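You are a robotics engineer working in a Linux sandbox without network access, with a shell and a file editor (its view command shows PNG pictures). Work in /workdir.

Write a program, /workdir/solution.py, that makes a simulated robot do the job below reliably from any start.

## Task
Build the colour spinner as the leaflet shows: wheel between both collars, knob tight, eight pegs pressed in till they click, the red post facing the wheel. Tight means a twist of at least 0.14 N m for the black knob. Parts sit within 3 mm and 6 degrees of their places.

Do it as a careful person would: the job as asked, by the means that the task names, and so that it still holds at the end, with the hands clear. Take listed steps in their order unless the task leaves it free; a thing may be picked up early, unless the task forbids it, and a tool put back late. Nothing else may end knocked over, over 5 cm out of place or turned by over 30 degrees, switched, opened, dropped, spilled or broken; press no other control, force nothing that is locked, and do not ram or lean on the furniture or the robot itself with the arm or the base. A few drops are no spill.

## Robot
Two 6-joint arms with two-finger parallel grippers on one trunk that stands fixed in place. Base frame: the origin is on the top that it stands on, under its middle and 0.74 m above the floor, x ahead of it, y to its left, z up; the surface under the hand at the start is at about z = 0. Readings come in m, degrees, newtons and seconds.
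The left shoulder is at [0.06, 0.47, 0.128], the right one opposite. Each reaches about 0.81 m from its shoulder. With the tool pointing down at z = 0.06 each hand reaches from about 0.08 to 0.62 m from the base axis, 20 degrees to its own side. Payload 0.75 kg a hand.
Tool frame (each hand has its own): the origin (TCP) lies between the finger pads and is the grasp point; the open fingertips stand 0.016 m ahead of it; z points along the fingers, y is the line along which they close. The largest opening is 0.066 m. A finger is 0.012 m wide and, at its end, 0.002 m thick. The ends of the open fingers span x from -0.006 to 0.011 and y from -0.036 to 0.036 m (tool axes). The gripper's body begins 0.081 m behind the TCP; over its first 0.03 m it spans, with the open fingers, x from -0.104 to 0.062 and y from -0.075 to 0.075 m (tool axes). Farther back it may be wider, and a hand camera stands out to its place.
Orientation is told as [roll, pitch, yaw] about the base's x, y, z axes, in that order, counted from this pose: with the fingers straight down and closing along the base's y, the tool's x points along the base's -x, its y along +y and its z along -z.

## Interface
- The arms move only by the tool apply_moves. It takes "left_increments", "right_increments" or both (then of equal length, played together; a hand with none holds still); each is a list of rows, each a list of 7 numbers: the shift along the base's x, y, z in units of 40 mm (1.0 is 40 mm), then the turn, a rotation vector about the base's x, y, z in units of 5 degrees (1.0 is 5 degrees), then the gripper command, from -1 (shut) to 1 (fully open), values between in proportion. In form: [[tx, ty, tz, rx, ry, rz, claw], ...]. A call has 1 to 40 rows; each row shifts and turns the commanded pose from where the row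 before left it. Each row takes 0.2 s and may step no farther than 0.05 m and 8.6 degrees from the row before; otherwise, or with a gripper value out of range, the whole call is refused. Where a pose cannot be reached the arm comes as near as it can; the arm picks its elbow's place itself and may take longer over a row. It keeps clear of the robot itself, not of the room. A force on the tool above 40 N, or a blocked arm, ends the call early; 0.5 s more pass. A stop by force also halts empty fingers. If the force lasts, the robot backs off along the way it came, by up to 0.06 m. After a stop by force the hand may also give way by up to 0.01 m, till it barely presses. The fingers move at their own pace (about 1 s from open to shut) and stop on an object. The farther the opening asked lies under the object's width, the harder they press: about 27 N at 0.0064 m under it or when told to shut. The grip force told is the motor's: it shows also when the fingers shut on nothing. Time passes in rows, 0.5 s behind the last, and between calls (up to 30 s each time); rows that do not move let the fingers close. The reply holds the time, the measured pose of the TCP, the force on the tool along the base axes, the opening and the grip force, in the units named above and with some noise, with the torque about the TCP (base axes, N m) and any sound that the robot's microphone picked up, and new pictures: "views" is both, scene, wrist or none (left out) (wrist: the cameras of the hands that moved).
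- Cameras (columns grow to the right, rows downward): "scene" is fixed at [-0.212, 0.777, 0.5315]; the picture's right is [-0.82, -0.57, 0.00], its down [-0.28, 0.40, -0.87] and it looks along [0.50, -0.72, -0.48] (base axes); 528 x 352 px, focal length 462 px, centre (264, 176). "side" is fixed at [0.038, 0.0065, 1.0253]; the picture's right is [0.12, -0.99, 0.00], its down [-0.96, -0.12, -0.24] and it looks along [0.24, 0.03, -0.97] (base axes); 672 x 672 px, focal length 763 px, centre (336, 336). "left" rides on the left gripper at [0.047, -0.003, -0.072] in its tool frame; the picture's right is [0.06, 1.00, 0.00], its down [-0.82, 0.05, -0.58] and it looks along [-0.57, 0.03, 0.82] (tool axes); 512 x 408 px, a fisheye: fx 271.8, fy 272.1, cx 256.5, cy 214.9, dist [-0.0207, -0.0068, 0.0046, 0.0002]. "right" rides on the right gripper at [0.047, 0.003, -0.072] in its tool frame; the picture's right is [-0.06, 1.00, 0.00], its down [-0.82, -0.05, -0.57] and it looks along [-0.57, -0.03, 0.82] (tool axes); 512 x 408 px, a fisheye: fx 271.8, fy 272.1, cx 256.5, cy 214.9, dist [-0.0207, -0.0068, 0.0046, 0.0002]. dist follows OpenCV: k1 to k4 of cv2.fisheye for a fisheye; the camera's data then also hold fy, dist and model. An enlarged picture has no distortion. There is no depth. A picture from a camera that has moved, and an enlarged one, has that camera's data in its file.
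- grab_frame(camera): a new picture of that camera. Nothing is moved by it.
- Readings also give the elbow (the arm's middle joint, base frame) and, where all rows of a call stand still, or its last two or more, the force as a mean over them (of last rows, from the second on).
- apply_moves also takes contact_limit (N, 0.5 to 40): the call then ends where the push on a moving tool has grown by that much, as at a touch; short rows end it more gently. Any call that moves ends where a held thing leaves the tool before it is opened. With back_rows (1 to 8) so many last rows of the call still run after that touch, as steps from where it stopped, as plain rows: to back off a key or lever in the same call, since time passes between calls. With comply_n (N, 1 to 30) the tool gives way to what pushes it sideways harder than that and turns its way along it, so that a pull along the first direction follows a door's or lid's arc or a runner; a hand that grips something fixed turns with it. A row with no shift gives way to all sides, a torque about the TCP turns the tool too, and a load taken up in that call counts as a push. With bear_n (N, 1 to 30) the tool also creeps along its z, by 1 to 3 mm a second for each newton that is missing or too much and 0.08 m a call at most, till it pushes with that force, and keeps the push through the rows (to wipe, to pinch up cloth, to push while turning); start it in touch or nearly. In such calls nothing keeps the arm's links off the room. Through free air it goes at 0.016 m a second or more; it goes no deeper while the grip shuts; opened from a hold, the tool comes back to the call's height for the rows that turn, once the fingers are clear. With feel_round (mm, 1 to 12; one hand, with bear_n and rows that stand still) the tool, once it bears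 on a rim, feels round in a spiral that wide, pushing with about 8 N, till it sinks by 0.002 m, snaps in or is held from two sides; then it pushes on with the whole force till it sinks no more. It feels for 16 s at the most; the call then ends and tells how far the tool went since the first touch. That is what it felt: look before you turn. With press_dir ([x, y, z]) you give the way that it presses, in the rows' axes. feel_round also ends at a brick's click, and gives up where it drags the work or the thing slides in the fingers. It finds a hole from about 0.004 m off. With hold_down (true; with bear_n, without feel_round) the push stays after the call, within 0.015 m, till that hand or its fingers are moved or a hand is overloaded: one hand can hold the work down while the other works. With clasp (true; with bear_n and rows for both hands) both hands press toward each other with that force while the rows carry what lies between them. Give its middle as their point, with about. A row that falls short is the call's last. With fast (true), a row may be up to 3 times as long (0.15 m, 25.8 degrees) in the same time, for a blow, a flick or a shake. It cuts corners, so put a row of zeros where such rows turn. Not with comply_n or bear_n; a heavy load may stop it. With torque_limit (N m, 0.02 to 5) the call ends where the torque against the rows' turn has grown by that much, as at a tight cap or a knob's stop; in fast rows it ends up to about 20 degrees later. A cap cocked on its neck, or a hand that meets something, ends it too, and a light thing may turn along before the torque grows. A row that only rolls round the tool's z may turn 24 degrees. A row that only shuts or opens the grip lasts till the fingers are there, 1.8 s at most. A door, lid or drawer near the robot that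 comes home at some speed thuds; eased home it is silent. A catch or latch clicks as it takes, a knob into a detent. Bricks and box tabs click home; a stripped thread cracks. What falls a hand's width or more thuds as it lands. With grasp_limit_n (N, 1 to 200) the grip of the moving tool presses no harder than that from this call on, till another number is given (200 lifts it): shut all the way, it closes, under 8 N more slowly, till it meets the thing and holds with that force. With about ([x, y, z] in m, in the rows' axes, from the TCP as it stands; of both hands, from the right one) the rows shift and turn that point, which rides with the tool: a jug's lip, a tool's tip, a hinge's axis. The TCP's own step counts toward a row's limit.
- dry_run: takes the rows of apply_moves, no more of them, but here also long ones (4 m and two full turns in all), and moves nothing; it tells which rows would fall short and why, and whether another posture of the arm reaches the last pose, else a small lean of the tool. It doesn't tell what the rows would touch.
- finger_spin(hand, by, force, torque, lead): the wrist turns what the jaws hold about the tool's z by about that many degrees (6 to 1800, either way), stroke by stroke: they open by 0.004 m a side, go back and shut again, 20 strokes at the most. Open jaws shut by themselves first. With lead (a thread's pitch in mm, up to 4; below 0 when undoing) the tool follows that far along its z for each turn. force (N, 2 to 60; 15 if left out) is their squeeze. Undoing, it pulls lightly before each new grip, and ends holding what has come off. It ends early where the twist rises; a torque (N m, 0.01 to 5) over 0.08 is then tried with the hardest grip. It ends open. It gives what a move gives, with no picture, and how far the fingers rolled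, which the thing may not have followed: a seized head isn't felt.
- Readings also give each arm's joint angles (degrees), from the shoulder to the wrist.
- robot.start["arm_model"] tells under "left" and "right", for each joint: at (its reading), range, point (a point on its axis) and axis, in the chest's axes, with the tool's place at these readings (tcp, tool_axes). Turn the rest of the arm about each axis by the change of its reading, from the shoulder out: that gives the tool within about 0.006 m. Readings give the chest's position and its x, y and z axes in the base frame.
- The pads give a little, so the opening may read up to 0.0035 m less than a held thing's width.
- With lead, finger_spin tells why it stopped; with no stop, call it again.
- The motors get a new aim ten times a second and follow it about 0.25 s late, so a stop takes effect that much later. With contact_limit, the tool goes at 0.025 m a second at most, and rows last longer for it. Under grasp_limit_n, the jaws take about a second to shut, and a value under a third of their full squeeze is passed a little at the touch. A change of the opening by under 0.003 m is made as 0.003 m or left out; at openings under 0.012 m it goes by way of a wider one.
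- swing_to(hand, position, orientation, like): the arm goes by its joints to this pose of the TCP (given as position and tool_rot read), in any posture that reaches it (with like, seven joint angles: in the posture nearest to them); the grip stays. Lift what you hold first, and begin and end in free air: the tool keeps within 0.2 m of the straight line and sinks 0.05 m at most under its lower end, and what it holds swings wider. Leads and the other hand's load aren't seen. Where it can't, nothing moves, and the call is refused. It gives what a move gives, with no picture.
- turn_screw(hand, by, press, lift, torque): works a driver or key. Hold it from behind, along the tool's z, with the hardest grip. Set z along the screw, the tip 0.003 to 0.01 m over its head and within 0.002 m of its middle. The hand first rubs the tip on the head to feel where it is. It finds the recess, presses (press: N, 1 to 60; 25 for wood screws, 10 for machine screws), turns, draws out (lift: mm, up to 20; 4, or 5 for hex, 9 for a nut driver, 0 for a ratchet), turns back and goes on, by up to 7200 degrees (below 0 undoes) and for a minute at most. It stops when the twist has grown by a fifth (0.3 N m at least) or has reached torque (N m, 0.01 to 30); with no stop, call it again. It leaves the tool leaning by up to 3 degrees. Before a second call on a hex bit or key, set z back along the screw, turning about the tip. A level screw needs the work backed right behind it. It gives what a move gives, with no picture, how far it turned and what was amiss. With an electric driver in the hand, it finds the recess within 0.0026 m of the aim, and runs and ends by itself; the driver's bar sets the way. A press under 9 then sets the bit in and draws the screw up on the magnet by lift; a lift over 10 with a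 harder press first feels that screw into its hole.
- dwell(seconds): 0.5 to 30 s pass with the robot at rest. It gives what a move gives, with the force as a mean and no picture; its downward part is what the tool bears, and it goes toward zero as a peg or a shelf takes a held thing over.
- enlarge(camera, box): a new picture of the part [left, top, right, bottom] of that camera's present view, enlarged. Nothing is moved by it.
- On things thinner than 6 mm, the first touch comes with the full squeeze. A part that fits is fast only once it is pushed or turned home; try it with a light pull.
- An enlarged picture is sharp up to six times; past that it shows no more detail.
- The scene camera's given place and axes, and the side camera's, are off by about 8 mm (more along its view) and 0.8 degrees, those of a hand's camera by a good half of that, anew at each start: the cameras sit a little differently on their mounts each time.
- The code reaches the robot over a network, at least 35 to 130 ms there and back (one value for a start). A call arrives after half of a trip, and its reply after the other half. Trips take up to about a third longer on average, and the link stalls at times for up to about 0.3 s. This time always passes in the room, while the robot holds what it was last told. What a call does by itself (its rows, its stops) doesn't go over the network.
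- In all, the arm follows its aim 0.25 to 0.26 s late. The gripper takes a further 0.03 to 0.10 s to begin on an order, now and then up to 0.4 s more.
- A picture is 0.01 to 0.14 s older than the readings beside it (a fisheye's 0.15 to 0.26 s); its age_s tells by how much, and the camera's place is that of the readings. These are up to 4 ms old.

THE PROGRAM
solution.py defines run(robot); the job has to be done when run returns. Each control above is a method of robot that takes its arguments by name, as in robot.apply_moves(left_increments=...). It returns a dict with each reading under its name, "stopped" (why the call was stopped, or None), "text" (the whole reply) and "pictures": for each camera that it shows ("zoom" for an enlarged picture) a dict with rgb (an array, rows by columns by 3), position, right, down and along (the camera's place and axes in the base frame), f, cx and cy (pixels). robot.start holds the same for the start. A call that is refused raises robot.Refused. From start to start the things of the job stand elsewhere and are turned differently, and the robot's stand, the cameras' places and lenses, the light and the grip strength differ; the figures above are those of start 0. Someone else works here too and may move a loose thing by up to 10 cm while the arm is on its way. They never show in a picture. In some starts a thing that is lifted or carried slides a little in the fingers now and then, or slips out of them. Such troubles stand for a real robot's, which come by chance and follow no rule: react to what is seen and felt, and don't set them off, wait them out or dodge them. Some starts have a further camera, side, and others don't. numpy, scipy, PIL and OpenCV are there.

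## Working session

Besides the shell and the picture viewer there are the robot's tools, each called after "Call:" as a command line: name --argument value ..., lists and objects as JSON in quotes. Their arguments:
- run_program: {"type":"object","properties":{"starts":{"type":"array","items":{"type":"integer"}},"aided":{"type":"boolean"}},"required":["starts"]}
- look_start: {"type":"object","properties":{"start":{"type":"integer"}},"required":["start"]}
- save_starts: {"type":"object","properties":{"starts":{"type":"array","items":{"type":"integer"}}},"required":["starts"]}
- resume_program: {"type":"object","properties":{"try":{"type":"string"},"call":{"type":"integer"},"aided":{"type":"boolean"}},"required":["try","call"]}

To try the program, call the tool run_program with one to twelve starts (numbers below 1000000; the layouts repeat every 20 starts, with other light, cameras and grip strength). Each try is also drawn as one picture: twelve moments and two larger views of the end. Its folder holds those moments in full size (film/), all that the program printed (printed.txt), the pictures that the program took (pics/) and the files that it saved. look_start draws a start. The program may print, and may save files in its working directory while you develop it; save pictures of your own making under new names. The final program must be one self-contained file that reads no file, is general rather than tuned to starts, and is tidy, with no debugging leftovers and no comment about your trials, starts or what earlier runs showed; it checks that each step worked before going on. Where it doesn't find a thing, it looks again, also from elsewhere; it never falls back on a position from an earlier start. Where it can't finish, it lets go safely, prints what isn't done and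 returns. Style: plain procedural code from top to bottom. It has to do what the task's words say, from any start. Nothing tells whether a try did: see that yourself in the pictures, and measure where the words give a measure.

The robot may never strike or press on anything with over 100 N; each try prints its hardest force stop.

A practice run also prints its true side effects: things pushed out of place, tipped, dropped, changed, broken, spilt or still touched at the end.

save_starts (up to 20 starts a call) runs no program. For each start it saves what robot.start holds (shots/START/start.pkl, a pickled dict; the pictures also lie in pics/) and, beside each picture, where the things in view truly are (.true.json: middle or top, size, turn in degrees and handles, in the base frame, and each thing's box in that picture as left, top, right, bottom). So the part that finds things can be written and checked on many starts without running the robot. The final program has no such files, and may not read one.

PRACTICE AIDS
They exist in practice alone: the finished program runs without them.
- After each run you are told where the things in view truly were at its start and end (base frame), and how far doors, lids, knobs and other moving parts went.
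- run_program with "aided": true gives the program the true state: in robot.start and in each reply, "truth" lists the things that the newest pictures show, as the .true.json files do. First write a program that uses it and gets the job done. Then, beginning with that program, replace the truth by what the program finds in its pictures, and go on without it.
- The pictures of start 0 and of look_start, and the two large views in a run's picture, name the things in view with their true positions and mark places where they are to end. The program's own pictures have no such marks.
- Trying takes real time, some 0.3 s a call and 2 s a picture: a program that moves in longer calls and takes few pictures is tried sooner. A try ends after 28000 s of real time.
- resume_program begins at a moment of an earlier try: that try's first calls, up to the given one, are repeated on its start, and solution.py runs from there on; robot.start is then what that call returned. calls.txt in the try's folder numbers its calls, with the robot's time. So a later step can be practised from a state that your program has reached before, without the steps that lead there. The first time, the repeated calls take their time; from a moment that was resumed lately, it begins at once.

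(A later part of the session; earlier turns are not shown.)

```bash
cd /workdir && sed -n 1,330p src/g_hands.py
```

```text
# ---------------------------------------------------------------- choosing how to reach

TRAVEL = 0.12  # the hand and what it carries pass everything at this height
SPREAD, SPREAD_LYING = 0.018, 0.008  # how much wider than a part the fingers open for it
ALL_ROUND = np.arange(0, 360, 15) * DEG
PARKED = {'left': (0.36, 0.38, 0.18), 'right': (0.36, -0.32, 0.18)}


def other(side):
    return 'left' if side == 'right' else 'right'


def azimuth(side, point):
    return heading(point[:2] - SHOULDER[side][:2])


def ease(side, tool):
    """How well the arm can take a pose: 1 is easy, and below 0 it is at a limit.

    The elbow is kept from swinging back or outward, where there may be a wall.
    """
    q, span = wanted_joints(side, tool), norm(wrist_offset(side, tool))
    inward = q[0] * (1 if side == 'right' else -1)
    elbow = ELBOW_OFFSET * np.cos(q[1]) + UPPER_ARM * np.sin(q[1])
    roll, bend, spin = abs(q[3:] / DEG)
    margins = ((76 - inward / DEG) / 3, (elbow + 0.11) / 0.025, (elbow * np.sin(inward) + 0.035) / 0.025,
               (0.596 - span) / 0.025, (bend - 15) / 20, (122 - bend) / 10, (85 - roll) / 20, (168 - spin) / 15)
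    return min(1, *margins) - roll / 400 - spin / 700


def viewpoint(side, points, nearest=-1):
    """How well, and from which pose, the hand's camera can look at these points."""
    arm, centre, options = arms[side], (points.max(0) + points.min(0)) / 2, []
    for back, lean, height in ((-0.02, 0, 0.17), (0.01, 0, 0.17), (0, 0, 0.22), (0.04, 10, 0.17), (0.04, 10, 0.22),
                               (0.1, 20, 0.17), (0.17, 25, 0.17)):
        for yaw in np.arange(-90, 91, 15) * DEG:
            tool = grasp_pose(carry(flat(*centre[:2], height, yaw), (-back, 0, 0)), yaw, lean * DEG)
            shown = in_view(arm['lens'], project(arm['lens'], carry(inv(tool @ arm['mount']), points))).mean()
            reach = ease(side, tool)
            score = min(reach, 5 * reach) + 2 * shown - 3 * back - 2 * height - 0.1 * abs(yaw)
            options.append((score - 9 * (back < nearest), tool))
    return max(options, key=lambda option: option[0])


@cache
def hand_points(opening):
    """Points on the fingers, the gripper's body and its camera, in the tool's frame."""
    levels = np.arange(-80, 17, 4)
    low, high, inner, outer = (np.interp(levels, [-81, -45, -10, 16], marks) for marks in (
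        [-31, -23, -10, -1], [28, 26, 14, 9], [8, 6, 2.6, 0], [45, 29, 13.4, 2]))
    finger = np.vstack([np.c_[low + share * (high - low), y, levels] for share in (0, 0.5, 1) for y in (inner, outer)])
    finger = finger / 1000 + [0, opening / 2, 0]
    body = [(x, y, -0.081) for x in np.linspace(-0.104, 0.062, 12) for y in np.linspace(-0.075, 0.075, 11)]
    lens = [(x, y, -0.062) for x in (0.04, 0.055, 0.07) for y in (-0.02, 0, 0.02)]
    return np.vstack([finger, finger * [1, -1, 1], body, lens])


def cylinders(points):
    """A row of upright cylinders, as x, y, radius and top, that covers a convex body."""
    corners = cv2.boxPoints(cv2.minAreaRect(np.float32(points[:, :2] * 1000))) / 1000
    short, long = sorted(corners[1:3] - corners[:2], key=norm)
    count = round(1.4 * norm(long) / norm(short))
    ticks = (np.arange(count) - (count - 1) / 2) / max(count - 1, 1) * (1 - norm(short) / norm(long))
    return [(*(corners.mean(0) + tick * long), norm(short) / 2 + 0.001, points[:, 2].max()) for tick in ticks]


def obstacles(kind, part):
    """Cylinders round the trunk, the spindle and all small parts but the one at this pose.

    A post that has not been made out counts as standing on the board, facing all ways.
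    """
    spindle = carry(things['base'], SPINDLE)
    found = [(0, 0, 0.06, 1)] + [(*spindle[:2], 0.016, 0.108)] * int(norm(spindle[:2] - part[:2, 3]) > 0.008)
    others = [(name, frame) for name, frames in job['loose'].items() for frame in frames]
    others += [('post', frame) for frame in sockets('post')[:4] if kind != 'post' and not job['loose']['post']]
    others += [('peg', things['wheel'] @ flat(*hole(k))) for k in job['pegs']]
    for name, frame in others:
        if norm((frame - part)[:2, 3]) > 0.008:
            found += [each for body in shown_bodies(name, upright(frame)) for each in cylinders(carry(frame, body))]
    return np.array(found)


def merit(side, tool, opening, around):
    """How well the hand can come down to a pose between the things around it."""
    reach = ease(side, tool) if abs(tool[2, 1]) < 0.45 and tool[2, 2] < -0.6 else -9
    if reach < -0.5:
        return reach - 10
    reach = min(reach, ease(side, raised(tool, max(TRAVEL - tool[2, 3], 0.02))))
    points = carry(tool, hand_points(opening))
    beside = norm(points[:, None, :2] - around[:, :2], axis=2) - around[:, 2]
    room = np.maximum(beside, points[:, 2:] - around[:, 3]).min()
    clear = min(points[:, 2].min(), *(np.maximum(outside(name, points), points[:, 2] - top_of(name)).min() for name in things))
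    free = min(1 - abs(tool[2, 1]), room / 0.008, clear / 0.002)
    return reach * free if min(reach, free) > 0 else min(reach, free)


def grasp(kind, spin, lean, pad=None):
    """The tool's pose in a part's frame: leaning off the part's axis, in a direction that is spun round it."""
    return grasp_pose(PARTS[kind]['grip'] * UP, spin, lean, pad or PARTS[kind]['pad'])


def holds(kind, part):
    """Groups of grasps, each group round the part's axis.

    A lying part can also be taken roughly, from any side, to be laid elsewhere. Such grasps have no lean.
    """
    width = PARTS[kind]['width']
    pad, spread = (None, SPREAD) if upright(part) else (FINGERTIPS, SPREAD_LYING)
    for lean in np.array(range(-20 * (kind == 'post'), 46, 5) if upright(part) else range(-180, 180, 5)) * DEG:
        for spins in ALL_ROUND[::12 if upright(part) else 6, None] if kind == 'post' else [ALL_ROUND]:
            yield [dict(hold=grasp(kind, spin, lean, pad), spin=spin, lean=lean, width=width,
                        opening=width + spread, square=1) for spin in spins]
    for yaw in [] if upright(part) or kind == 'post' else ALL_ROUND + heading(part[:, 2]):
        across = carry(flat(0, 0, 0, -yaw), surface(kind, part))
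        centre = carry(flat(0, 0, 0, yaw), (across.max(0) + across.min(0)) / 2)
        square = 1 - 0.6 * abs(np.sin(2 * (yaw - heading(part[:, 2]))))
        yield [dict(hold=inv(part) @ grasp_pose(centre, yaw, lean * DEG, FINGERTIPS), spin=0, lean=None,
                    opening=np.ptp(across[:, 1]) + spread, square=square) for lean in range(-40, 41, 10)]


def takings(kind, part):
    """For each hand, the best grasp of each group that it can take on a part."""
    around, found = obstacles(kind, part), []
    for group in holds(kind, part):
        for side in arms:
            ways = [dict(way, part=part, side=side, merit=merit(side, part @ way['hold'], way['opening'], around))
                    for way in group if (part @ way['hold'])[2, 2] < -0.69]
            found += sorted(ways, key=lambda way: way['merit'])[-1:]
    return [dict(way, merit=way['merit'] * way['square']) for way in found if way['merit'] > -0.1]


def putting(kind, way, in_hand, target):
    """The merit of the best way round in which a hand can set a part at a target, and that turn."""
    around = obstacles(kind, target)
    return max((merit(way['side'], target @ flat(0, 0, 0, turn) @ inv(in_hand), way['opening'], around), turn)
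               for turn in ([0] if kind == 'post' else ALL_ROUND))


def suits(kind, way, target, relay):
    """The knob and the wheel are fitted from straight above, and the post from behind its pointer."""
    if way['lean'] is None or abs(way['lean']) > 46 * DEG:
        return not upright(target)
    if kind == 'post':
        return relay or (way['spin'] == 0 and way['lean'] > -21 * DEG)
    return relay or way['lean'] == 0 or kind in ('collar', 'peg')


def best_way(kind, grasps, target, favourite=None, relay=None):
    """Of these grasps, the best one for bringing a part to a target: its place, or else a relay."""
    ways = [dict(merit=-9, worth=-9)]
    for way in grasps:
        if suits(kind, way, target, relay):
            merits = way['merit'], putting(kind, way, inv(way['hold']), target)[0]
            awkward = 0.3 if way['lean'] is None else abs(way['lean'] / DEG - PARTS[kind]['lean']) / 500
            worth = min(merits) + 0.2 * max(merits) - awkward - 0.5 * (favourite == other(way['side']))
            ways.append(dict(way, merit=min(merits), worth=worth))
    return dict(max(ways, key=lambda way: way['worth']), relay=relay, detours=0)


def standing_relays(kind):
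    """Places where a part can be stood to be taken anew, each with the thing that it is on."""
    if kind == 'post':
        return [('board', flat(*POST_PLACE, k * 90 * DEG)) for k in range(4)]
    if kind == 'peg':
        return [('board', flat(*PEG_PLACES[k])) for k in job['bare']]
    if job['mounted']:
        return [('wheel', flat(0, 0, DISC, (k + 0.5) * 45 * DEG) @ flat(0.054, 0)) for k in (1, 2, 3, 6, 7)]
    return [('base', flat(*SPINDLE[:2], BASE_TOP, k * 60 * DEG) @ flat(0.06, 0)) for k in range(1, 6) if kind != 'wheel']


def lying_relays(kind, part):
    """The ways round in which a fallen part can be laid on a free spot: near the right hand, or between both."""
    around = obstacles(kind, part)
    spots = np.array([[x, y, 0] for x in np.arange(0.24, 0.43, 0.01) for y in np.arange(-0.2, 0.06, 0.01)])
    room = (norm(spots[:, None, :2] - around[:, :2], axis=2) - around[:, 2]).min(1)
    room = np.min([room, *(abs(outside(name, spots)) for name in things)], axis=0).clip(0, 0.04)
    places = [spots[np.argmax(room - 0.15 * norm(spots - handy, axis=1))] for handy in ((0.3, -0.15, 0), (0.3, 0.04, 0))]
    rests = [at_rest(kind, np.array(tipped) * DEG) for tipped in PARTS[kind]['tipped'] if norm(tipped) % 180]
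    rest = max(rests, key=lambda rest: rest[2, :3] @ part[2, :3] if kind == 'post' else -abs(rest - part)[2, 2])
    return [('board', inv(things['board']) @ flat(*place[:2], relief(place), yaw) @ rest)
            for place in places for yaw in ALL_ROUND[::2]]


def promise(way):
    return way['merit'] - way['detours'] - 0.5 * (way['merit'] < 0.1) - 2 * (way['merit'] < -0.1)


def choose_way(kind, parts, target, favourite=None, may_lie=True):
    """The best way to bring one of these parts to a target: directly, or else by relays."""
    way, detour = best_way(kind, [], target), 0.6 if kind == 'peg' else 0.1
    for part in parts:
        if way['merit'] < 0.4:
            way = max(way, best_way(kind, takings(kind, part), target, favourite), key=promise)
    for part in parts[:1] * int(promise(way) < 0.5 - detour):
        grasps = takings(kind, part)
        for anchor, place in standing_relays(kind) + (lying_relays(kind, part) if may_lie and not upright(part) else []):
            if way['merit'] > (0.7 if upright(place) else 0.3):
                break
            between = things[anchor] @ place
            first = best_way(kind, grasps, between, relay=(anchor, place))
            if first['merit'] > max(-0.1, promise(way) + detour + 0.05):
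                onward = (best_way(kind, takings(kind, between), target) if upright(place) else
                          choose_way(kind, [between], target, may_lie=False))
                first.update(merit=min(first['merit'], onward['merit']), detours=onward['detours'] + detour)
                way = max(way, first, key=promise)
    return way


# ---------------------------------------------------------------- getting about and keeping track

TABLE = [np.array([x, y, 0]) for y in (-0.1, 0.1, -0.3, 0.3) for x in (0.34, 0.18)]


def lift_needed(side, tool):
    """How far a pose has to be raised for the hand and what it holds to pass over everything."""
    held = arms[side]['held']
    points = np.vstack([hand_points(0.05)] + ([surface(held['kind'], held['pose'])] if held else []))
    return TRAVEL - carry(tool, points)[:, 2].min()


def route(side, goal):
    """The legs that bring the tool over everything to a pose."""
    start = true_pose(side)
    if norm(goal[:2, 3] - start[:2, 3]) < 0.012 and norm(untwist(inv(start) @ goal)[3:]) < 15 * DEG:
        return [(goal, FAST)]
    lifts = [(frame, lift_needed(side, frame)) for frame in (start, goal)]
    return [(raised(frame, lift), FAST) for frame, lift in lifts if lift > 0] + [(goal, FAST)]


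def settle(goal):
    """The legs that end at a pose always from the same side, so that friction acts alike."""
    start = raised(goal, 0.012)
    start[:3, 3] += 0.005 * goal[:3, 1]
    return [(start, 0.01), (goal, SLOW)]


def park(side):
    goal = grasp_pose(PARKED[side], 0)
    if norm((goal - true_pose(side))[:3, 3]) > 0.02:
        move(side, *route(side, goal))


def view(points, favourite=None):
    """Looks at some points from above, with the hand that sees them best."""
    options = []
    for side, arm in arms.items():
        score, tool = viewpoint(side, points)
        burden = 0 if arm['held'] is None else 3 if arm['held']['kind'] == 'wheel' else 1
        options.append((score + 1.5 * (side == favourite) - burden, side, tool))
    _, side, tool = max(options, key=lambda option: option[0])
    park(other(side))
    return look(side, *route(side, tool), opening=None if arms[side]['held'] else FULL_OPENING)


def unhidden(shot, name):
    """The picture without the parts of it where something stands in front of this thing."""
    hiding = [carry(held_pose(side), body) for side, arm in arms.items() if arm['held']
              for body in PARTS[arm['held']['kind']]['bodies']]
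    if job['mounted'] and name != 'board':
        bodies = [STACK] + [PEG_BODY + hole(k) for k in job['pegs']] + [WHEEL_DISC] * (name == 'base')
        hiding += [carry(things['wheel'], body) for body in bodies]
    rest = dict(shot)
    for points in hiding:
        cover_body(rest, points)
    return rest


def tie(name):
    """Once the wheel is on the spindle, the base and the wheel shift together."""
    if job['mounted'] and name != 'board':
        gap = (things['wheel'][:3, 3] - carry(things['base'], SPINDLE))[:2]
        things['base' if name == 'wheel' else 'wheel'][:2, 3] += gap if name == 'wheel' else -gap


def align_holes(shot):
    """Turns the wheel's pose so that its holes lie on the picture's dark spots."""
    turns = np.arange(-22, 22, 0.5) * DEG
    spots = np.vstack([circle(hole(k), 0.002, 8)[0] for k in range(8)])
    pixels = np.array([project(shot, carry(inv(camera(shot)) @ things['wheel'] @ flat(0, 0, 0, turn), spots))
                       for turn in turns])
    brightness, shown = sample(shot['tints'], pixels)[..., 2], in_view(shot, pixels)
    if shown.any():
        dark = shown & (brightness < np.median(brightness[shown]) - 1)
        counts = np.convolve(dark.sum(1), np.array([1, 2, 3, 4, 3, 2, 1]) / 16, 'same')
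        if counts.max() > 3:
            things['wheel'] = things['wheel'] @ flat(0, 0, 0, turns[np.argmax(counts)])


def follow(shot, name):
    """Keeps up with the board, the base or the wheel, which may have shifted a little."""
    loosen(name, 0.0015, *((4 * DEG, 0.0002, 0.2 * DEG) if name == 'wheel' else (0.3 * DEG,)))
    shot.setdefault('marks', [])  #DEV
    shot = unhidden(shot, name)
    if name == 'wheel' and job['mounted']:
        align_holes(shot)
    found = track(shot, name)
    tie(name)
    return found


def count_sectors(shot):
    """Tells by the sectors' colours which of the wheel's eight holes is which."""
    middles = circle(DISC * UP, 0.048, 8)[0]
    pixels = project(shot, carry(inv(camera(shot)) @ things['wheel'], middles))
    tints, colours = sample(shot['tints'], pixels[None])[0, :, :2], wheel_pattern(*middles.T[:2, None])[0][0, :, :2]
    shown = in_view(shot, pixels)
    if shown.sum() >= 4:
        seen, *expected = (unit((each[shown] - each[shown].mean(0)).ravel())
                           for each in [tints] + [np.roll(colours, k, 0) for k in range(8)])
        scores = np.array(expected) @ seen
        LOG('sectors', scores)  #DEV
        if scores.max() > scores[0] + 0.3:
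            things['wheel'] = things['wheel'] @ flat(0, 0, 0, np.argmax(scores) * 45 * DEG)


def locate(name, favourite=None, place=np.eye(4)):
    """Makes sure where the board, the base or the wheel is. Returns a picture of it and of a place on it."""
    last = things[name][:3, 3].copy()
    points = carry(things[name], np.vstack([BIG[name]['extent'], circle(place[:3, 3] + 0.03 * UP, 0.025, 8)[0]]))
    for aside in ((0, 0, 0), (0, -0.1, 0), (0, 0.1, 0), (0.08, 0, 0), (-0.08, 0, 0)):
        shot = view(points + aside, favourite)
        found = follow(shot, name)
        if not found and job['mounted'] and name != 'board':
            found = discover(shot, 'wheel', things['wheel'][2, 3], last, 0.14)
            tie('wheel')
            found = found and (name == 'wheel' or discover(unhidden(shot, name), name, 0, things[name][:3, 3], 0.04))
        elif not found:
            found = discover(shot, name, last[2], last, 0.14)
```

```bash
cd /workdir && sed -n 331,610p src/g_hands.py
```

```text
        if found:
            if name == 'wheel':
                count_sectors(unhidden(shot, name))
            return shot if norm(things[name][:3, 3] - last) < 0.03 else locate(name, favourite, place)
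    raise Trouble(f'the {name} is not to be found')


def in_place(kind, frame):
    """Whether a part at this pose is one of those that are already fitted."""
    if norm(frame[:2, 3] - carry(things['base'], SPINDLE)[:2]) < 0.012:
        return True
    return kind == 'peg' and any(norm((frame[:3, 3] - carry(things['wheel'], hole(k)))[:2]) < 0.01 for k in job['pegs'])


def note_parts(shot, sought, centre, thorough):
    """Brings the loose parts up to date with a picture. Returns those of the kind sought, the handiest first."""
    shot.setdefault('marks', [])  #DEV
    shot, seen = unhidden(shot, 'wheel'), {}
    for kind, known in job['loose'].items():
        found = spot(shot, kind, centre * [1, 1, 0] + 0.025 * UP, thorough=thorough and kind == sought)
        seen[kind] = [frame for frame in found if not in_place(kind, frame)]
        job['loose'][kind] = seen[kind] + [frame for frame in known if not visible(shot, middle(kind, frame))]
    for k, place in enumerate(carry(things['board'], PEG_PLACES)):
        if any(norm(frame[:3, 3] - place) < 0.005 for frame in job['loose']['peg']):
            job['bare'].discard(k)
        elif visible(shot, place):
            job['bare'].add(k)
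    return sorted(seen[sought], key=lambda frame: norm(frame[:3, 3] - SHOULDER['right']))


def searches(kind):
    """Looks, view after view, for loose parts of a kind: where one was left, on the board, then all round.

    Yields the parts of each view, and whether they have to be looked at more closely.
    """
    if kind == 'wheel':
        yield [things['wheel']], False
        return
    left_at, upset = job['left_at'], job['upset']
    job.update(left_at=None, upset=False)
    places = [(name, things[name][:3, 3]) for name in ('board', 'base')] + [(None, point) for point in TABLE]
    if left_at is not None:
        places = [(support(left_at), left_at)] + sorted(places, key=lambda place: norm(place[1] - left_at) + (not place[0]))
    for name, point in places:
        if name:
            shot = locate(name, place=flat(*POST_PLACE + 0.04 * UP) if (name, kind) == ('board', 'post') else np.eye(4))
        else:
            shot = view(rectangle(point * [1, 1, 0], 0.18, 0.22, 6)[0])
        if not upset:
            yield note_parts(shot, kind, point, False), False
        for part in sorted(note_parts(shot, kind, point, True), key=upright):
            yield [part], True


# ---------------------------------------------------------------- taking and putting

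def held_pose(side):
    return true_pose(side) @ arms[side]['held']['pose']


def grips(side, width):
    """Whether the fingers are as far apart as a part is wide."""
    return abs(arms[side]['opening'] + 0.0015 - width) < 0.004


def see_held(shot, side):
    """Measures how the part sits in the fingers, where it may have slid."""
    held = arms[side]['held']
    kind, axes = held['kind'], flat(0, 0, PARTS[held['kind']]['grip'], held['way']['spin'])
    require(grips(side, held['way']['width']), f'the {kind} is not in the fingers')
    if held['way']['lean'] is None:
        return
    outline, seen = part_outline(kind), inv(camera(shot)) @ held_pose(side)
    doubt = covariance([0.002, 0.002, 0.002, 2 * DEG, 2 * DEG, 3 * DEG] if kind == 'wheel' else
                       [0.002, 0.0007, 0.002, 1 * DEG, 3 * DEG, 5 * DEG if kind == 'knob' else 0.01], axes)
    fits = [fit_outline(shot, outline, seen, doubt, reaches) for reaches in ((3, 2, 2), (12, 8, 5, 3, 2))]
    shift, _, share, hits = max(fits, key=lambda fit: fit[3])
    if share < 0.7:
        slides = [axes @ pose((0, 0, drop), (0, swing * DEG, 0)) @ inv(axes) for drop in (0, -0.004) for swing in (-12, 0, 12)]
        slid = max((fit_outline(shot, outline, seen @ slide, doubt, (12, 8, 5, 3, 2)) + (slide,) for slide in slides),
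                   key=lambda fit: fit[3])
        if slid[2] > 0.75 and slid[3] > 1.2 * hits:
            shift, share = untwist(slid[4] @ twist(slid[0])), slid[2]
    held.update(sure=share > 0.33, clearest=max(held['clearest'], share))
    if share > max(0.42, 0.78 * held['clearest']):
        held['pose'] = held['pose'] @ twist(shift)
    LOG('   held', kind, '%.2f' % share, shift[:3] * 1000, shift[3:] / DEG, 'in tool', held['pose'][:3, 3] * 1000, 'world', held_pose(side)[:3, 3] * 1000, held_pose(side)[:2, 2] / DEG)  #DEV
    require(held['sure'], f'the {kind} is not seen in the fingers')


def refit(shot, kind, part, doubt):
    """A part's pose in a new picture."""
    if kind == 'wheel':
        require(follow(shot, 'wheel'), 'the wheel is not where it was')
        return things['wheel']
    name = support(middle(kind, part))
    if name:
        place = inv(things[name]) @ part
        follow(shot, name)
        part = things[name] @ place
    part, share = max((fit_part(shot, kind, part @ flat(0, 0, 0, turn * DEG), each) for each in (doubt, 0.001)
                       for turn in ((0, 12, -12) if kind == 'knob' else (0,))), key=lambda fit: fit[1])
    LOG('   refit', kind, part[:3, 3] * 1000, part[:3, 2], '%.2f' % share)  #DEV
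    require(share + 0.3 * coloured(shot, kind, part) > 0.55, f'the {kind} is not where it was')
    return part


def drawn_off(part, tool, height):
    """A tool's pose, shifted along the axis of a standing part, or straight up from a lying one."""
    return pose(height * (part[:3, 2] if upright(part) else UP)) @ tool


def approach(kind, way):
    """Brings the open hand over a part. Returns its picture, and how high it is above the grasp."""
    side, goal = way['side'], way['part'] @ way['hold']
    over = surface(kind, way['part'])[:, 2].max() + 0.012 - carry(goal, FINGERTIPS)[2]
    park(other(side))
    goal = drawn_off(way['part'], goal, over)
    return look(side, *route(side, raised(goal, 0.02)), (goal, SLOW), opening=way['opening']), over


def find_way(kind, target, favourite):
    """Finds a loose part of this kind and a way to bring it to the target."""
    for parts, doubtful in searches(kind):
        for _ in range(3):
            way = choose_way(kind, parts, target, favourite)
            if way['merit'] < -0.1:
                break
            if not doubtful:
                return way
            centre, axis = middle(kind, way['part']), way['part'][:3, 2]
            shot = unhidden(approach(kind, way)[0], 'wheel')
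            parts = [frame for frame in spot(shot, kind, centre, 0.07 if kind == 'post' else 0.03, True)
                     if norm(middle(kind, frame) - centre) < 0.02][:1]
            if not parts:
                part, share = fit_part(shot, kind, way['part'], 0.004)
                parts = [part] * int(share > 0.75)
            job['loose'][kind] = parts + [frame for frame in job['loose'][kind] if frame is not way['part']]
            if parts and norm(middle(kind, parts[0]) - centre) < 0.005 and (
                    abs(parts[0][:3, 2] @ axis) if kind == 'collar' else parts[0][:3, 2] @ axis) > 0.97:
                return way
    raise Trouble(f'no loose {kind} is to be found within reach')


def take_hold(kind, way):
    """Comes down on a part, looking as it goes, and shuts the fingers on it."""
    side, arm = way['side'], arms[way['side']]
    LOG('PICK', kind, side, 'lean %s spin %.0f yaw %.0f merit %.2f' % (way['lean'] and round(way['lean'] / DEG), way['spin'] / DEG, facing(way['part'] @ way['hold']) / DEG, way['merit']), 'relay' * bool(way.get('relay')), way['part'][:3, 2])  #DEV
    job['left_at'] = way['part'][:3, 3]
    shot, over = approach(kind, way)
    part = refit(shot, kind, way['part'], 0.005)
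    for _ in range(3):
        goal = part @ way['hold']
        part = refit(look(side, (drawn_off(part, goal, over), 0.008), (goal, SLOW)), kind, part, 0.002)
        LOG('   pick miss', (inv(part @ way['hold']) @ true_pose(side))[:3, 3] * 1000)  #DEV
        if norm((part @ way['hold'] - true_pose(side))[:3, 3]) < 0.002:
            break
    move(side, opening=0, rest=5)
    way.setdefault('width', max(arm['opening'] + 0.0015, 0.012))
    require(grips(side, way['width']), f'the fingers missed the {kind}')
    in_hand = inv(true_pose(side)) @ part
    in_hand[1, 3] -= carry(in_hand, carry(way['hold'], FINGERTIPS))[1]
    arm['held'] = dict(kind=kind, way=way, pose=in_hand, origin=true_pose(side), sure=True, clearest=0)


def pick(kind, way):
    """Takes a part, lifts it a little and looks how it sits."""
    side, taken = way['side'], way['part'][:3, 3]
    take_hold(kind, way)
    for frames in job['loose'].values():
        frames[:] = [frame for frame in frames if norm(frame[:3, 3] - taken) > 0.008]
    job['bare'] |= {k for k, place in enumerate(carry(things['board'], PEG_PLACES)) if norm(place - taken) < 0.005}
    see_held(look(side, (drawn_off(way['part'], true_pose(side), 0.03), SLOW)), side)


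def hover(side, anchor, place, height, tolerance, watcher=None):
    """Holds the part over its place on the anchor. Returns the tool's pose that puts it there."""
    held = arms[side]['held']

    def goal():
        return things[anchor] @ place @ flat(0, 0, 0, held['turn']) @ inv(held['pose'])

    def check(*legs):
        if watcher:
            move(side, *legs)
        shot = look(watcher) if watcher else look(side, *legs)
        see_held(shot, side)
        require(follow(shot, anchor) or anchor == 'board', f'the {anchor} is not where it was')

    if not watcher:
        park(other(side))
    if len(route(side, goal())) > 1:
        check(*route(side, raised(goal(), max(height + 0.02, lift_needed(side, goal())))))
    for count in range(5):
        check(*settle(raised(goal(), height)))
        miss = carry(flat(0, 0, 0, -facing(goal())), (held_pose(side) - things[anchor] @ place)[:3, 3])
        LOG('   hover miss', (miss - height * UP) * 1000)  #DEV
        if norm(miss[:2] * [0.5, 1]) < tolerance * (1 + count / 4):
            break
    return goal()


def feel_round(side):
    """Lets the tool feel round in a small spiral until the part sinks."""
    reply = job['robot'].apply_moves(**{side + '_increments': [[0, 0, 0, 0, 0, 0, -1]] * 5},
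                                     bear_n=5, press_dir=[0, 0, -1], feel_round=3)
    note(reply)
    lose_aim(side)
    LOG('  BEAR', reply['clock'], true_pose(side)[:3, 3] * 1000, 'part', held_pose(side)[:3, 3] * 1000, arms[side]['force'], SOUND(reply))  #DEV


def lower(side, goal, heights):
    """Lowers the tool by stages to a pose, feeling for the way wherever the part is held up."""
    for height in heights:
        if true_pose(side)[2, 3] - goal[2, 3] > height + 0.002:
            move(side, (raised(goal, height), SLOW), push=0)
        if true_pose(side)[2, 3] - goal[2, 3] > height + 0.004:
            feel_round(side)
            goal = raised(true_pose(side), goal[2, 3] - true_pose(side)[2, 3])
    return true_pose(side)[2, 3] - goal[2, 3]


def part_with(side):
    """Notes where the held part has left the hand."""
    if arms[side]['held']:
        job['left_at'] = held_pose(side)[:3, 3]
        if arms[side]['held']['kind'] == 'wheel':
            things['wheel'] = flat(*job['left_at'][:2], TRAY_FLOOR, heading(held_pose(side)[:, 0]))
            forget('wheel')
    arms[side]['held'] = None


def let_go(side, rise=0.05):
    """Opens the fingers and lifts the hand."""
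    held = arms[side]['held']
    part_with(side)
    move(side, opening=held['way']['opening'] if held else PARTS['knob']['width'] + SPREAD, rest=4)
    move(side, (raised(true_pose(side), rise), 0.008), push=0)
    regain_aim(side)


def put_down(side, anchor, place):
    """Sets the held part on a place from where it can be taken again."""
    if arms[side]['held']['kind'] in ('peg', 'post') and upright(place):
        lower(side, hover(side, anchor, place, 0.017, 0.0007), [0.004, 0])
    else:
        move(side, (hover(side, anchor, place, 0.012, 0.003), SLOW), push=0)
    let_go(side)


def put_back(side):
    """Sets the held part down where it was taken."""
    origin = arms[side]['held']['origin']
    park(other(side))
    move(side, *route(side, raised(origin, 0.04)), *settle(raised(origin, 0.016)))
    lower(side, origin, [0.003, 0])
    let_go(side)


def fetch(kind, anchor, place, favourite=None):
    """Gets a part into a hand that can fit it at a place on the anchor. Returns that hand."""
    for _ in range(4):
        if not any(arm['held'] for arm in arms.values()):
            pick(kind, find_way(kind, things[anchor] @ place, favourite))
        side, held = next((side, arm['held']) for side, arm in arms.items() if arm['held'])
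        relay = held['way']['relay']
        target = things[relay[0]] @ relay[1] if relay else things[anchor] @ place
        score, held['turn'] = putting(kind, held['way'], held['pose'], target)
        LOG('   putting %.2f' % score)  #DEV
        if score < -0.8 or not held['sure']:
            put_back(side)
        elif relay:
            put_down(side, *relay)
        else:
            return side
    raise Trouble(f'the {kind} cannot be brought to its place')
```

```bash
cd /workdir && cat src/h_steps.py; cat devhead.py
```

```text
# ---------------------------------------------------------------- the steps

COLLAR_SEAT, WHEEL_SEAT = flat(*SPINDLE[:2], BASE_TOP), flat(*SPINDLE[:2], BASE_TOP + 0.012)
TOP_COLLAR_SEAT, KNOB_SEAT = flat(0, 0, HUB_TOP), flat(0, 0, HUB_TOP + 0.012)
POST_SEAT = flat(*SOCKET - 0.006 * UP, np.pi)
STACK = lathe((DISC, HUB_RADIUS), (0.071, HUB_RADIUS))
SPINDLE_SHOULDER = 0.080
ASIDE = np.array([(0, 0), (0.5, -0.6), (-0.8, 0.4), (1.1, 0.6), (-0.5, -1.1), (0, 1.2), (1.5, -0.4)]) / 1000  # aims to try
STROKE = 140  # degrees to either side


def survey():
    """Finds the board, the wheel and the base, and sees each from three sides to calibrate the arms."""
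    for side in arms:
        regain_aim(side)
    for side, name, floor, centre in (('right', 'board', 0, (0.3, -0.17)), ('left', 'wheel', TRAY_FLOOR, (0.33, 0.36)),
                                      ('left', 'base', 0, (0.3, 0.12))):
        for aside in ((0, 0), (-0.06, 0), (0, -0.09), (0, 0.07), (0.06, 0)):
            point = np.add(centre, aside)
            shot = look(side, (grasp_pose((*point, 0.27), 0, -6 * DEG), FAST), opening=FULL_OPENING)
            found = shot and discover(shot, name, floor, point, 0.2)
            if found:
                break
        require(found, f'the {name} is not to be found')
        for turn, lean, height in ((-35, 10, 0.16), (45, 15, 0.14)):
            point = things[name][:3, 3]
            yaw = turn * DEG + 0.5 * azimuth(side, point)
            tool = grasp_pose(carry(flat(*point, yaw), (0, 0, height)), yaw, lean * DEG * (name != 'base'))
            loosen(name, 0.0003, 0.1 * DEG)
            shot = look(side, (tool, FAST)) if ease(side, tool) > -0.5 else None
            if shot and not track(shot, name):
                discover(shot, name, floor, point, 0.14)


def thread_on(side, anchor, place, watcher=None):
    """Slides the held collar or wheel down the spindle to its place."""
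    to_shoulder = things['base'][2, 3] + SPINDLE_SHOULDER - (things[anchor] @ place)[2, 3]
    goal = hover(side, anchor, place, to_shoulder + 0.018, 0.0008, watcher)
    left = lower(side, goal, [to_shoulder - 0.006, 0.001])
    require(left < to_shoulder - 0.003, 'the part does not go over the spindle')


def standing(kind, anchor, place, side, leeway=0.002):
    """Looks whether a part of this kind stands at a place on the anchor; in doubt, with both hands. Returns its pose if so."""
    for favourite in (side, other(side)):
        shot = locate(anchor, favourite, place)
        target = things[anchor] @ place
        found, share = max((fit_part(shot, kind, target @ flat(0, 0, 0, turn * DEG), 0.001, leeway)
                            for turn in ((0, 18) if kind == 'knob' else (0,))), key=lambda fit: fit[1])
        score = (share + coloured(shot, kind, found)) * (norm((found - target)[:3, 3]) < 1.5 * leeway)
        LOG('   seated', kind, (found - target)[:3, 3] * 1000, '%.2f' % share, '%.2f' % coloured(shot, kind, found))  #DEV
        if abs(score - 0.65) > 0.15:
            break
    return [found] * int(score > 0.65)


def add_collar(anchor, place):
    if any(arm['held'] for arm in arms.values()):
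        locate(anchor, 'right')
    elif standing('collar', anchor, place, 'right'):
        return
    side = fetch('collar', anchor, place)
    thread_on(side, anchor, place)
    let_go(side)
    require(standing('collar', anchor, place, side), 'the collar is not seated')


def wheel_is_on():
    locate('base', 'left')
    if any(arm['held'] for arm in arms.values()):
        return False
    locate('wheel', 'left')
    return norm(things['wheel'][:3, 3] - (things['base'] @ WHEEL_SEAT)[:3, 3]) < 0.005


def seat_wheel():
    things['wheel'] = flat(*(things['base'] @ WHEEL_SEAT)[:3, 3], heading(things['wheel'][:, 0]))
    forget('wheel')


def add_wheel():
    if not wheel_is_on():
        side = fetch('wheel', 'base', WHEEL_SEAT)
        watcher = other(side)
        sight = viewpoint(watcher, carry(things['base'] @ WHEEL_SEAT, BIG['wheel']['extent']), 0.15)[1]
        move(watcher, *route(watcher, sight), opening=FULL_OPENING)
        thread_on(side, 'base', WHEEL_SEAT, watcher)
        let_go(side, 0.09)
        seat_wheel()
        require(wheel_is_on(), 'the wheel is not seated')
    job['mounted'] = True
    seat_wheel()


def screw_down(side):
    """Turns the gripped knob, stroke by stroke, to its stop. It is pressed so that the base stays put."""
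    centre = flat(*(things['wheel'] @ raised(KNOB_SEAT, 0.005))[:3, 3])
    ahead = azimuth(side, centre[:3, 3])

    def at(turn):
        return centre @ grasp('knob', ahead + turn * DEG, 0), FAST

    def present():
        return wrap(facing(true_pose(side)) - ahead) / DEG

    for stroke in range(16):
        push = 12 if stroke else 4
        move(side, at(present()), push=push, rest=2)
        stopped = move(side, *map(at, np.linspace(present(), -STROKE, 9)[1:]), push=push, torque_limit=0.3)['stopped']
        if stopped:
            twisting = [move(side, *legs, push=16, rest=1)[side + '_moment'][2] for legs in ([(at(present() - 12)[0], SLOW)], [])]
            LOG('  STROKE', stroke, twisting, true_pose(side)[:3, 3] * 1000); TRUTH(side, ('knob', 'base'))  #DEV
            move(side, at(present()), push=0, rest=1)
            return 'torque' in stopped and np.mean(twisting) > 0.25
        move(side, at(present()), push=0, rest=1)
        move(side, opening=0.044, rest=3, push=0)
        move(side, *map(at, np.linspace(present(), STROKE, 9)[1:]), push=0)
        move(side, opening=0, rest=4, push=0)
        if not grips(side, PARTS['knob']['width']):
            break
    return False


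def set_on_stud(side):
    """Sets the held knob down till the stud is in it."""
    for aside in ASIDE:
        goal = raised(hover(side, 'wheel', KNOB_SEAT @ flat(*1.1 * aside), 0.018, 0.0006), 0.005)
        move(side, (goal, SLOW), push=0)
        LOG('  STUD', aside * 1000, (true_pose(side) - goal)[:3, 3] * 1000)  #DEV
        if (true_pose(side) - goal)[2, 3] < 0.0042:
            return
        move(side, (raised(true_pose(side), 0.012), SLOW), push=0)
        regain_aim(side)
    raise Trouble('the knob does not go over the stud')


def add_knob():
    holding = any(arm['held'] for arm in arms.values())
    on_stud = standing('knob', 'wheel', raised(KNOB_SEAT, 0.004), 'left', 0.005)
    if on_stud and not holding:
        way = best_way('knob', takings('knob', on_stud[0]), on_stud[0])
        require(way['merit'] > -0.5, 'the knob is out of reach')
        side = way['side']
        take_hold('knob', way)
    else:
        side = fetch('knob', 'wheel', KNOB_SEAT)
        set_on_stud(side)
    part_with(side)
    tight = screw_down(side)
    let_go(side)
    require(tight and standing('knob', 'wheel', KNOB_SEAT, side), 'the knob is not tight')


def off_station(side, number):
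    """How far the wheel has to turn anticlockwise to bring this hole nearest to an arm's shoulder."""
    wheel = things['wheel']
    return wrap(heading(SHOULDER[side] - wheel[:3, 3]) - heading(wheel[:, 0]) - number * 45 * DEG)


def turning_pose(side, number, turn, height, lean):
    """The tool's pose round a fitted peg, once the wheel has turned by so much."""
    point = carry(things['wheel'] @ flat(0, 0, height, turn), hole(number))
    return flat(*point) @ grasp('peg', azimuth(side, point), lean * DEG)


def turning_lean(side, number, turn):
    """How well, and with which lean, an arm can turn the wheel by so much."""
    return max((min(ease(side, turning_pose(side, number, each, 0.02, lean)) for each in (0, turn)) - lean / 300, lean)
               for lean in range(15, 46, 5))


def peg_side():
    """The hand that fits the pegs: the right one, which is next to the board, if it reaches the wheel."""
    return 'right' if turning_lean('right', min(range(8), key=lambda k: abs(off_station('right', k))), 0)[0] > -0.1 else 'left'


def turn_wheel(side):
    """Turns the wheel on by one hole, with the nearest fitted peg between the open fingers."""
    number = min(job['pegs'], key=lambda k: abs(off_station(side, k)))
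    turn = off_station(side, number - 1)
    lean = turning_lean(side, number, turn)[1]

    def at(share, height):
        return turning_pose(side, number, share * turn, height, lean)

    LOG('TURN', side, turn / DEG, lean)  #DEV
    park(other(side))
    shot = look(side, *route(side, at(0, 0.04)), (at(0, 0.03), SLOW), opening=PARTS['peg']['width'] + 0.008)
    require(follow(shot, 'wheel'), 'the wheel is not where it was')
    move(side, *[(at(share, 0.004), 0.006) for share in np.linspace(0, 1.07, 7)], push=0, rest=2)
    move(side, (at(1, 0.04), 0.008), push=0)
    things['wheel'] = things['wheel'] @ flat(0, 0, 0, turn)


def count_pegs(side):
    """Looks at the wheel, and strikes out the pegs whose holes show dark and open."""
    shot = locate('wheel', side)
    for number in list(job['pegs']):
        frame = things['wheel'] @ flat(*hole(number))
        spots = carry(frame, np.vstack([circle((0, 0, 0), 0.0015, 8)[0], circle((0, 0, 0), 0.005, 8)[0]]))
        brightness = sample(shot['tints'], project(shot, carry(inv(camera(shot)), spots))[None])[0, :, 2]
        LOG('   peg', number, '%.2f %.2f' % (brightness[8:].mean() - brightness[:8].mean(), coloured(shot, 'peg', frame)))  #DEV
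        if visible(shot, spots).all() and brightness[:8].mean() < brightness[8:].mean() - 0.6 and coloured(shot, 'peg', frame) < 0.3:
            job['pegs'].remove(number)


def press_in(side, goal):
    """Sets the held peg's pin down on its hole and presses. Returns whether the peg snapped in."""
    job['snapped'], start, bias = False, true_pose(side), arms[side]['bias']
    ahead = flat(0, 0, 0, facing(goal))[:3, 0]
    gap = (goal - start)[:3, 3]
    keep_lead(side)
    move(side, (pose(ahead * (ahead @ gap - 0.0006) + UP * (gap[2] + 0.005)) @ start, 0.003), push=0)
    LOG('  LAND', 0.6, 0, carry(flat(0, 0, 0, -heading(ahead)), (true_pose(side) - goal)[:3, 3]) * 1000, arms[side]['force'])  #DEV
    seat = raised(true_pose(side), (goal - true_pose(side))[2, 3])
    for push, highest in ((4, 1), (8, 0.0053), (12, 0.0036), (15, 0.0036), (18, 0)):
        move(side, (seat, SLOW), push=push, rest=1)
        LOG('  PRESS', push, carry(flat(0, 0, 0, -heading(ahead)), (true_pose(side) - goal)[:3, 3]) * 1000, arms[side]['force'], job['snapped'])  #DEV
        if job['snapped'] or (true_pose(side) - seat)[2, 3] > highest:
            break
    move(side, (raised(true_pose(side), 0.001), SLOW), push=0, rest=1)
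    arms[side]['bias'] = bias
    return job['snapped']


def add_peg(side):
    """Fits a peg in the open hole that is nearest to this arm."""
    number = min((k for k in range(8) if k not in job['pegs']), key=lambda k: abs(off_station(side, k)))
    place = flat(*hole(number), number * 45 * DEG)
    side = fetch('peg', 'wheel', place, side)
    for aside in ASIDE:
        if press_in(side, hover(side, 'wheel', place @ flat(*aside), 0.018, 0.00045)):
            job['pegs'].append(number)
            LOG('SNAP', aside * 1000)  #DEV
            let_go(side)
            job['left_at'] = None
            return
        move(side, (raised(true_pose(side), 0.015), SLOW), push=0)
        regain_aim(side)
    arms[side]['held']['sure'] = False
    raise Trouble('the peg does not snap in')


def add_pegs(count):
    """Goes on until the wheel is seen to have so many pegs."""
    for _ in range(12):
        count_pegs(peg_side())
        if len(job['pegs']) >= count:
            return
        side = peg_side()
        if any(arm['held'] for arm in arms.values()) or any(
                abs(off_station(side, k)) < 25 * DEG for k in range(8) if k not in job['pegs']):
            add_peg(side)
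            if len(job['pegs']) == count < 8:
                return
        else:
            turn_wheel(side)
    raise Trouble('the wheel does not turn')


def add_post():
    holding = any(arm['held'] for arm in arms.values())
    if standing('post', 'base', POST_SEAT, 'right') and not holding:
        return
    side = fetch('post', 'base', POST_SEAT)
    goal = hover(side, 'base', POST_SEAT, 0.023, 0.0007)
    require(lower(side, goal, [0.008]) < 0.012, 'the post does not enter its socket')
    for push in (8, 14):
        move(side, (goal, SLOW), push=push, rest=2)
        LOG('  POST', push, (true_pose(side) - goal)[:3, 3] * 1000, arms[side]['force']); TRUTH(side, 'post')  #DEV
    move(side, (true_pose(side), SLOW), push=0, rest=1)
    let_go(side)
    require(standing('post', 'base', POST_SEAT, side), 'the post is not seated')


def clear_hands():
    for side, arm in arms.items():
        if arm['held']:
            put_back(side)
    for side in arms:
        park(side)


STEPS = [('finding the parts', survey),
         ('the lower collar', add_collar, 'base', COLLAR_SEAT),
         ('the wheel', add_wheel),
         ('the upper collar', add_collar, 'wheel', TOP_COLLAR_SEAT),
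         ('the knob', add_knob),
         *[(f'peg {count}', add_pegs, count) for count in range(1, 9)],
         ('the red post', add_post)]


def recover():
    """Brings both hands up into free air, open unless they hold a part."""
    job['upset'] = True
    for side, arm in arms.items():
        arm['bias'] = np.zeros(6)
        if not (arm['held'] and grips(side, arm['held']['way']['width'])):
            part_with(side)
            move(side, opening=min(max(arm['opening'], 0.012) + SPREAD, FULL_OPENING), rest=3, push=0)
        if lift_needed(side, true_pose(side)) > 0:
            move(side, (raised(true_pose(side), lift_needed(side, true_pose(side))), 0.008), push=0)
        regain_aim(side)


def attempt(step, *arguments):
    """Tries a step several times. Returns whether it got done."""
    for count in range(6):
        try:
            if count or step is clear_hands:
                recover()
            step(*arguments)
            return True
        except (Trouble, job['robot'].Refused) as trouble:
            print(f'Trouble: {trouble}.')
            LOG('TROUBLE', trouble)  #DEV
    return False


def run(robot):
    begin(robot)
    job['robot'] = COUNTED(robot)  #DEV
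    if STATE: RESTORE(robot)  #DEV
    CHECK(job['done'])  #DEV
    while job['done'] < len(STEPS) and attempt(*STEPS[job['done']][1:]):
        job.update(done=job['done'] + 1, left_at=None, upset=False)
        CHECK(job['done'])  #DEV
    attempt(clear_hands)
    FLUSH()  #DEV
    missing = [step[0] for step in STEPS[job['done']:]]
    print('Not done: ' + ', '.join(missing) + '.' if missing else 'The colour spinner is built.')


import pickle, time  #DEV
np.set_printoptions(precision=1, suppress=True, linewidth=250)  #DEV
SHOTS = []  #DEV
def LOG(*a):  #DEV
    with open('log.txt', 'a') as f: print(*[np.round(x, 2) if isinstance(x, np.ndarray) and abs(x).max() < 2 else x for x in a], file=f)  #DEV
def SOUND(reply):  #DEV
    return ' | '.join(l for l in reply['text'].split('\n') if not l.startswith(('left', 'right', 'chest', 'clock', 'hardest', 'stops so')))[:300]  #DEV
def DEBUG(shot, frame, points, visible, hits):  #DEV
    shot.setdefault('marks', []).append((project(shot, carry(frame, points)), visible, hits))  #DEV
def FLUSH():  #DEV
    if SHOTS and SHOTS[-1]:  #DEV
        shot = SHOTS[-1]; SHOTS[-1] = None  #DEV
        pickle.dump({k: v for k, v in shot.items() if k not in ('plain', 'tints', 'rgb', 'free')} | {'png': cv2.imencode('.png', shot['rgb'][:, :, ::-1])[1]}, open('shot%03d.pkl' % len(SHOTS), 'wb'))  #DEV
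def KEEP(side, shot):  #DEV
    import copy  #DEV
    FLUSH(); SHOTS.append(shot); LOG('SHOT', len(SHOTS), side)  #DEV
    shot['job'] = copy.deepcopy({k: v for k, v in job.items() if k != 'robot'})  #DEV
    shot['state'] = copy.deepcopy((side, job['doubt'], arms, things))  #DEV
class COUNTED:  #DEV
    def __init__(self, robot, n=0): self.robot, self.n, self.start, self.Refused = robot, n, robot.start, robot.Refused  #DEV
    def __getattr__(self, name):  #DEV
        self.n += 1  #DEV
        def call(**k):  #DEV
            r = getattr(self.robot, name)(**k)  #DEV
            with open('replies.pkl', 'ab') as f: pickle.dump((self.n, name, {a: b for a, b in k.items() if 'incre' not in a}, {s: (a['command'], a['aim_known'], a['way']) for s, a in arms.items()}, {a: b for a, b in r.items() if a != 'pictures'}), f)  #DEV
            return r  #DEV
        return call  #DEV
def CHECK(name):  #DEV
    LOG('CHECK', name, 'call', job['robot'].n)  #DEV
    pickle.dump(({k: v for k, v in job.items() if k != 'robot'}, arms, things, job['robot'].n), open('state%03d.pkl' % job['robot'].n, 'wb'))  #DEV
def RESTORE(robot):  #DEV
    import base64  #DEV
    j, a, t, n = pickle.loads(base64.b64decode(STATE)); job.update(j, robot=COUNTED(robot, n)); arms.update(a); things.update(t)  #DEV
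def TRUTH(side, name):  #DEV
    if 'truth' in job['robot'].start:  #DEV
        for t in job['robot'].grab_frame(camera=side).get('truth', []):  #DEV
            if any(n in t['name'] for n in ([name] if isinstance(name, str) else name)) and (name != 'peg' or t['centre'][2] > 0.03): LOG('   TRUTH', t['name'], t['centre'], t['yaw'], t['tilt'])  #DEV
```

```bash
cd /workdir && cat t52.py; echo ------; cat t55.py; echo -----; cat dev.py; echo ----; cat show.py; echo; cat sm.sh
```

```text
from fake import *
import time
CASES=[(120,63,'collar'),(127,34,'collar'),(120,99,'knob'),(122,61,'knob'),(120,255,'peg'),(121,199,'peg'),(122,186,'peg'),(127,178,'peg'),(127,212,'post'),(132,189,'post')]
def fmt(w): return '--%.1f'%w['merit'] if w['merit']<-0.1 else '%s %s/%.1f det %.1f %s'%(w['side'][0],w['lean'] if w['lean'] is None else round(w['lean']/DEG),w['merit'],w['detours'],'' if not w['relay'] else 'R %s %s'%(w['relay'][0],'up' if upright(w['relay'][1]) else 'lying'))
def target(k):
    if k=='post': return S.things['base']@S.POST_SEAT
    side=S.peg_side(); number=min([n for n in range(8) if n not in S.job['pegs']] or [0],key=lambda n:abs(S.off_station(side,n)))
    return S.things['wheel']@(flat(*hole(number)) if k=='peg' else S.KNOB_SEAT if k=='knob' else S.TOP_COLLAR_SEAT)
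def case(st,n,k,run=27):
    S.LOG=lambda *a:0; sh=replay(run,st,n); S.DEBUG=None
    return sh,S.note_parts(sh,k,carry(S.camera(sh),(0,0,0.25))*[1,1,0],True)
if __name__=='__main__':
  for i in map(int,sys.argv[1:]) if sys.argv[1:] else range(len(CASES)):
    st,n,k=CASES[i]; sh,parts=case(st,n,k)
    for p in parts[:2]:
        t=time.time(); T=S.takings(k,p); b=max(T,key=lambda w:w['merit'],default=None); w=S.choose_way(k,[p],target(k))
        print(i,st,n,k,(S.middle(k,p)*1000).round(),p[:3,2],'loose',{a:len(b) for a,b in S.job['loose'].items()},'take',b and '%s %s %.2f'%(b['side'],b['lean'] and round(b['lean']/DEG),b['merit']),'|',fmt(w),'%.1fs'%(time.time()-t),flush=True)
        if w['relay']: print('     relay at',((S.things[w['relay'][0]]@w['relay'][1])[:3,3]*1000).round(), [((S.things[a]@p)[:3,3]*1000).round() for a,p in S.lying_relays(k,p)[::12]])
------
from fake import *
S.DEBUG=None
def go(run,st,rng,most):
    got=0
    for n in rng:
        S.LOG=lambda *a:0
        try: sh=replay(run,st,n)
        except Exception as e: continue
        if len(S.things)<3 or S.job['done']>12 and run==26: continue
        P=S.things['board']@flat(*POST_PLACE)
        if S.visible(sh,carry(P,(0,0,0.04))).all() and not any(a['held'] for a in S.arms.values()):
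            out=[]; S.LOG=lambda *a:out.append(a)
            S.spot(sh,'post',P[:3,3],0.05); got+=1
            yield n,out
            if got==most: break
for st,rng in [(120,range(15,60)),(122,range(13,60)),(125,range(151,200))]:
    for n,out in go(27,st,rng,7): print(st,n,[o[2:] for o in out])
for st in (13,15,18,0,101,103,104,108,110,111,116):
    r=list(go(26,st,range(1,300),40)); print(st,len(r),'none',sum(not o for n,o in r),'lean',[(n,o[0][3:]) for n,o in r if o and o[0][3][2]<0.99])
-----
import sys,types,pickle,numpy as np,cv2,glob
from mont import mont
np.set_printoptions(precision=2,suppress=True,linewidth=220)
def source(): return ''.join(open(f).read() for f in sorted(glob.glob('/workdir/src/*.py')))
S=types.ModuleType('S'); S.DEBUG=None
open('/tmp/S.py','w').write(source())
exec(compile(source(),'/tmp/S.py','exec'),S.__dict__)
globals().update({k:v for k,v in S.__dict__.items() if not k.startswith('__')})
def dbg(shot,frame,points,visible,hits): shot.setdefault('marks',[]).append((S.project(shot,S.carry(frame,points)),visible,hits))
S.DEBUG=dbg; S.LOG=print; S.KEEP=lambda *a:0
def drawn(shot,s=2,last=None,gamma=.7):
    im=cv2.resize(np.clip(255*(shot['plain'][:,:,::-1]/200.)**gamma,0,255).astype(np.uint8),None,fx=s,fy=s,interpolation=cv2.INTER_CUBIC)
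    for uv,vis,hit in shot.get('marks',[])[-last if last else 0:]:
        for u,v,h in zip(uv,vis,hit): cv2.circle(im,tuple(int(c) for c in np.clip(((u+.5)*s-.5)*16,-1e5,1e5)),16,(0,255,0) if h else (0,0,255) if v else (255,128,0),-1,cv2.LINE_AA,4)
    return im
def dataset(st,run='006'):
    out,pics,tr=pickle.load(open(f'/workdir/runs/{run}_start{st}/data.pkl','rb')); V=[]
    for h,d,png,r,cmd in pics:
        d=dict(d); d['rgb']=cv2.imdecode(png,1)[:,:,::-1].copy(); d['h']=h; d['r']=r; d['cmd']=cmd; V.append(S.prepared(d))
    return V,tr
def rundir(run,st): return glob.glob(f'/workdir/runs/{int(run):03d}_start{st}')[0]
def getshot(run,st,n):
    d=pickle.load(open(f'{rundir(run,st)}/shot{n:03d}.pkl','rb')); d['rgb']=cv2.imdecode(d['png'],1)[:,:,::-1].copy(); return S.prepared(d)
def replay(run,st,n):
    sh=getshot(run,st,n); side,P,a,t=sh['state']; S.job['doubt']=P; S.arms.clear(); S.arms.update(a); S.things.clear(); S.things.update(t); sh['marks']=[]; S.job.update(sh.get('job',{}))
    arm=a[side]
    if arm['mount'] is None: S.calibrate_fingers(side,sh)
    sh.update(side=side,reading=arm['reading'])
    for patch in S.finger_patches(arm['opening']): S.cover(sh,S.carry(inv(arm['mount']),patch))
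    S.job.setdefault('bare',set()); S.job.setdefault('upset',False); S.job.setdefault('left_at',None); S.job.setdefault('done',1)
    for k in ('collar','knob','peg','post'): S.job.setdefault('loose',{}).setdefault(k,[])
    return sh
STS=[0,1,2,3,5,6,9,10,13,16]
def replies(run,st):
    f=open(rundir(run,st)+'/replies.pkl','rb'); R=[]
    while True:
        try: R.append(pickle.load(f))
        except EOFError: return R
----
# show.py run start n1,n2,... [cols size last box]
from dev import *
run,st=sys.argv[1:3]; ns=[int(v) for v in sys.argv[3].split(',')]; a=sys.argv[4:]+['']*4
cols=int(a[0] or 3); size=int(a[1] or 660); last=int(a[2] or 1); box=[int(v) for v in a[3].split(',')] if a[3] else [0,0,512,408]
s=max(2,int(np.ceil(size/(box[2]-box[0])))); I=[]
for n in ns:
    sh=getshot(run,st,n)
    if last<0: sh['marks']=[]
    im=drawn(sh,s,max(last,0))[box[1]*s:box[3]*s,box[0]*s:box[2]*s].copy(); cv2.putText(im,str(n),(5,30),0,1,(0,255,255),2); I.append(im)
mont(I,'v/a.png',cols,size)

#!/bin/bash
# short story of a run
grep -a "^CHECK\|^TROUBLE\|^PICK\|^DROP\|FALLEN\|^FAILED\|^STOP\|^SHORT\|^SNAP" runs/$1_start$2/log.txt | grep -av "DROPPED" | sed 's/stopped in row//; s/; the commanded.*//' | awk '/^CHECK/{c=$0; next} /^SNAP/{next} /^PICK/{p=p $0 "\n"; if(c!=""){p=c "\n" $0 "\n"; c=""; hold=1}; if(!hold){printf "%s",p; p=""}; next} {printf "%s",p; p=""; hold=0; if(c!=""){print c; c=""}; if(!($0 in seen && $0 ~ /FALLEN/))print; seen[$0]=1}' | cut -c1-130
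```

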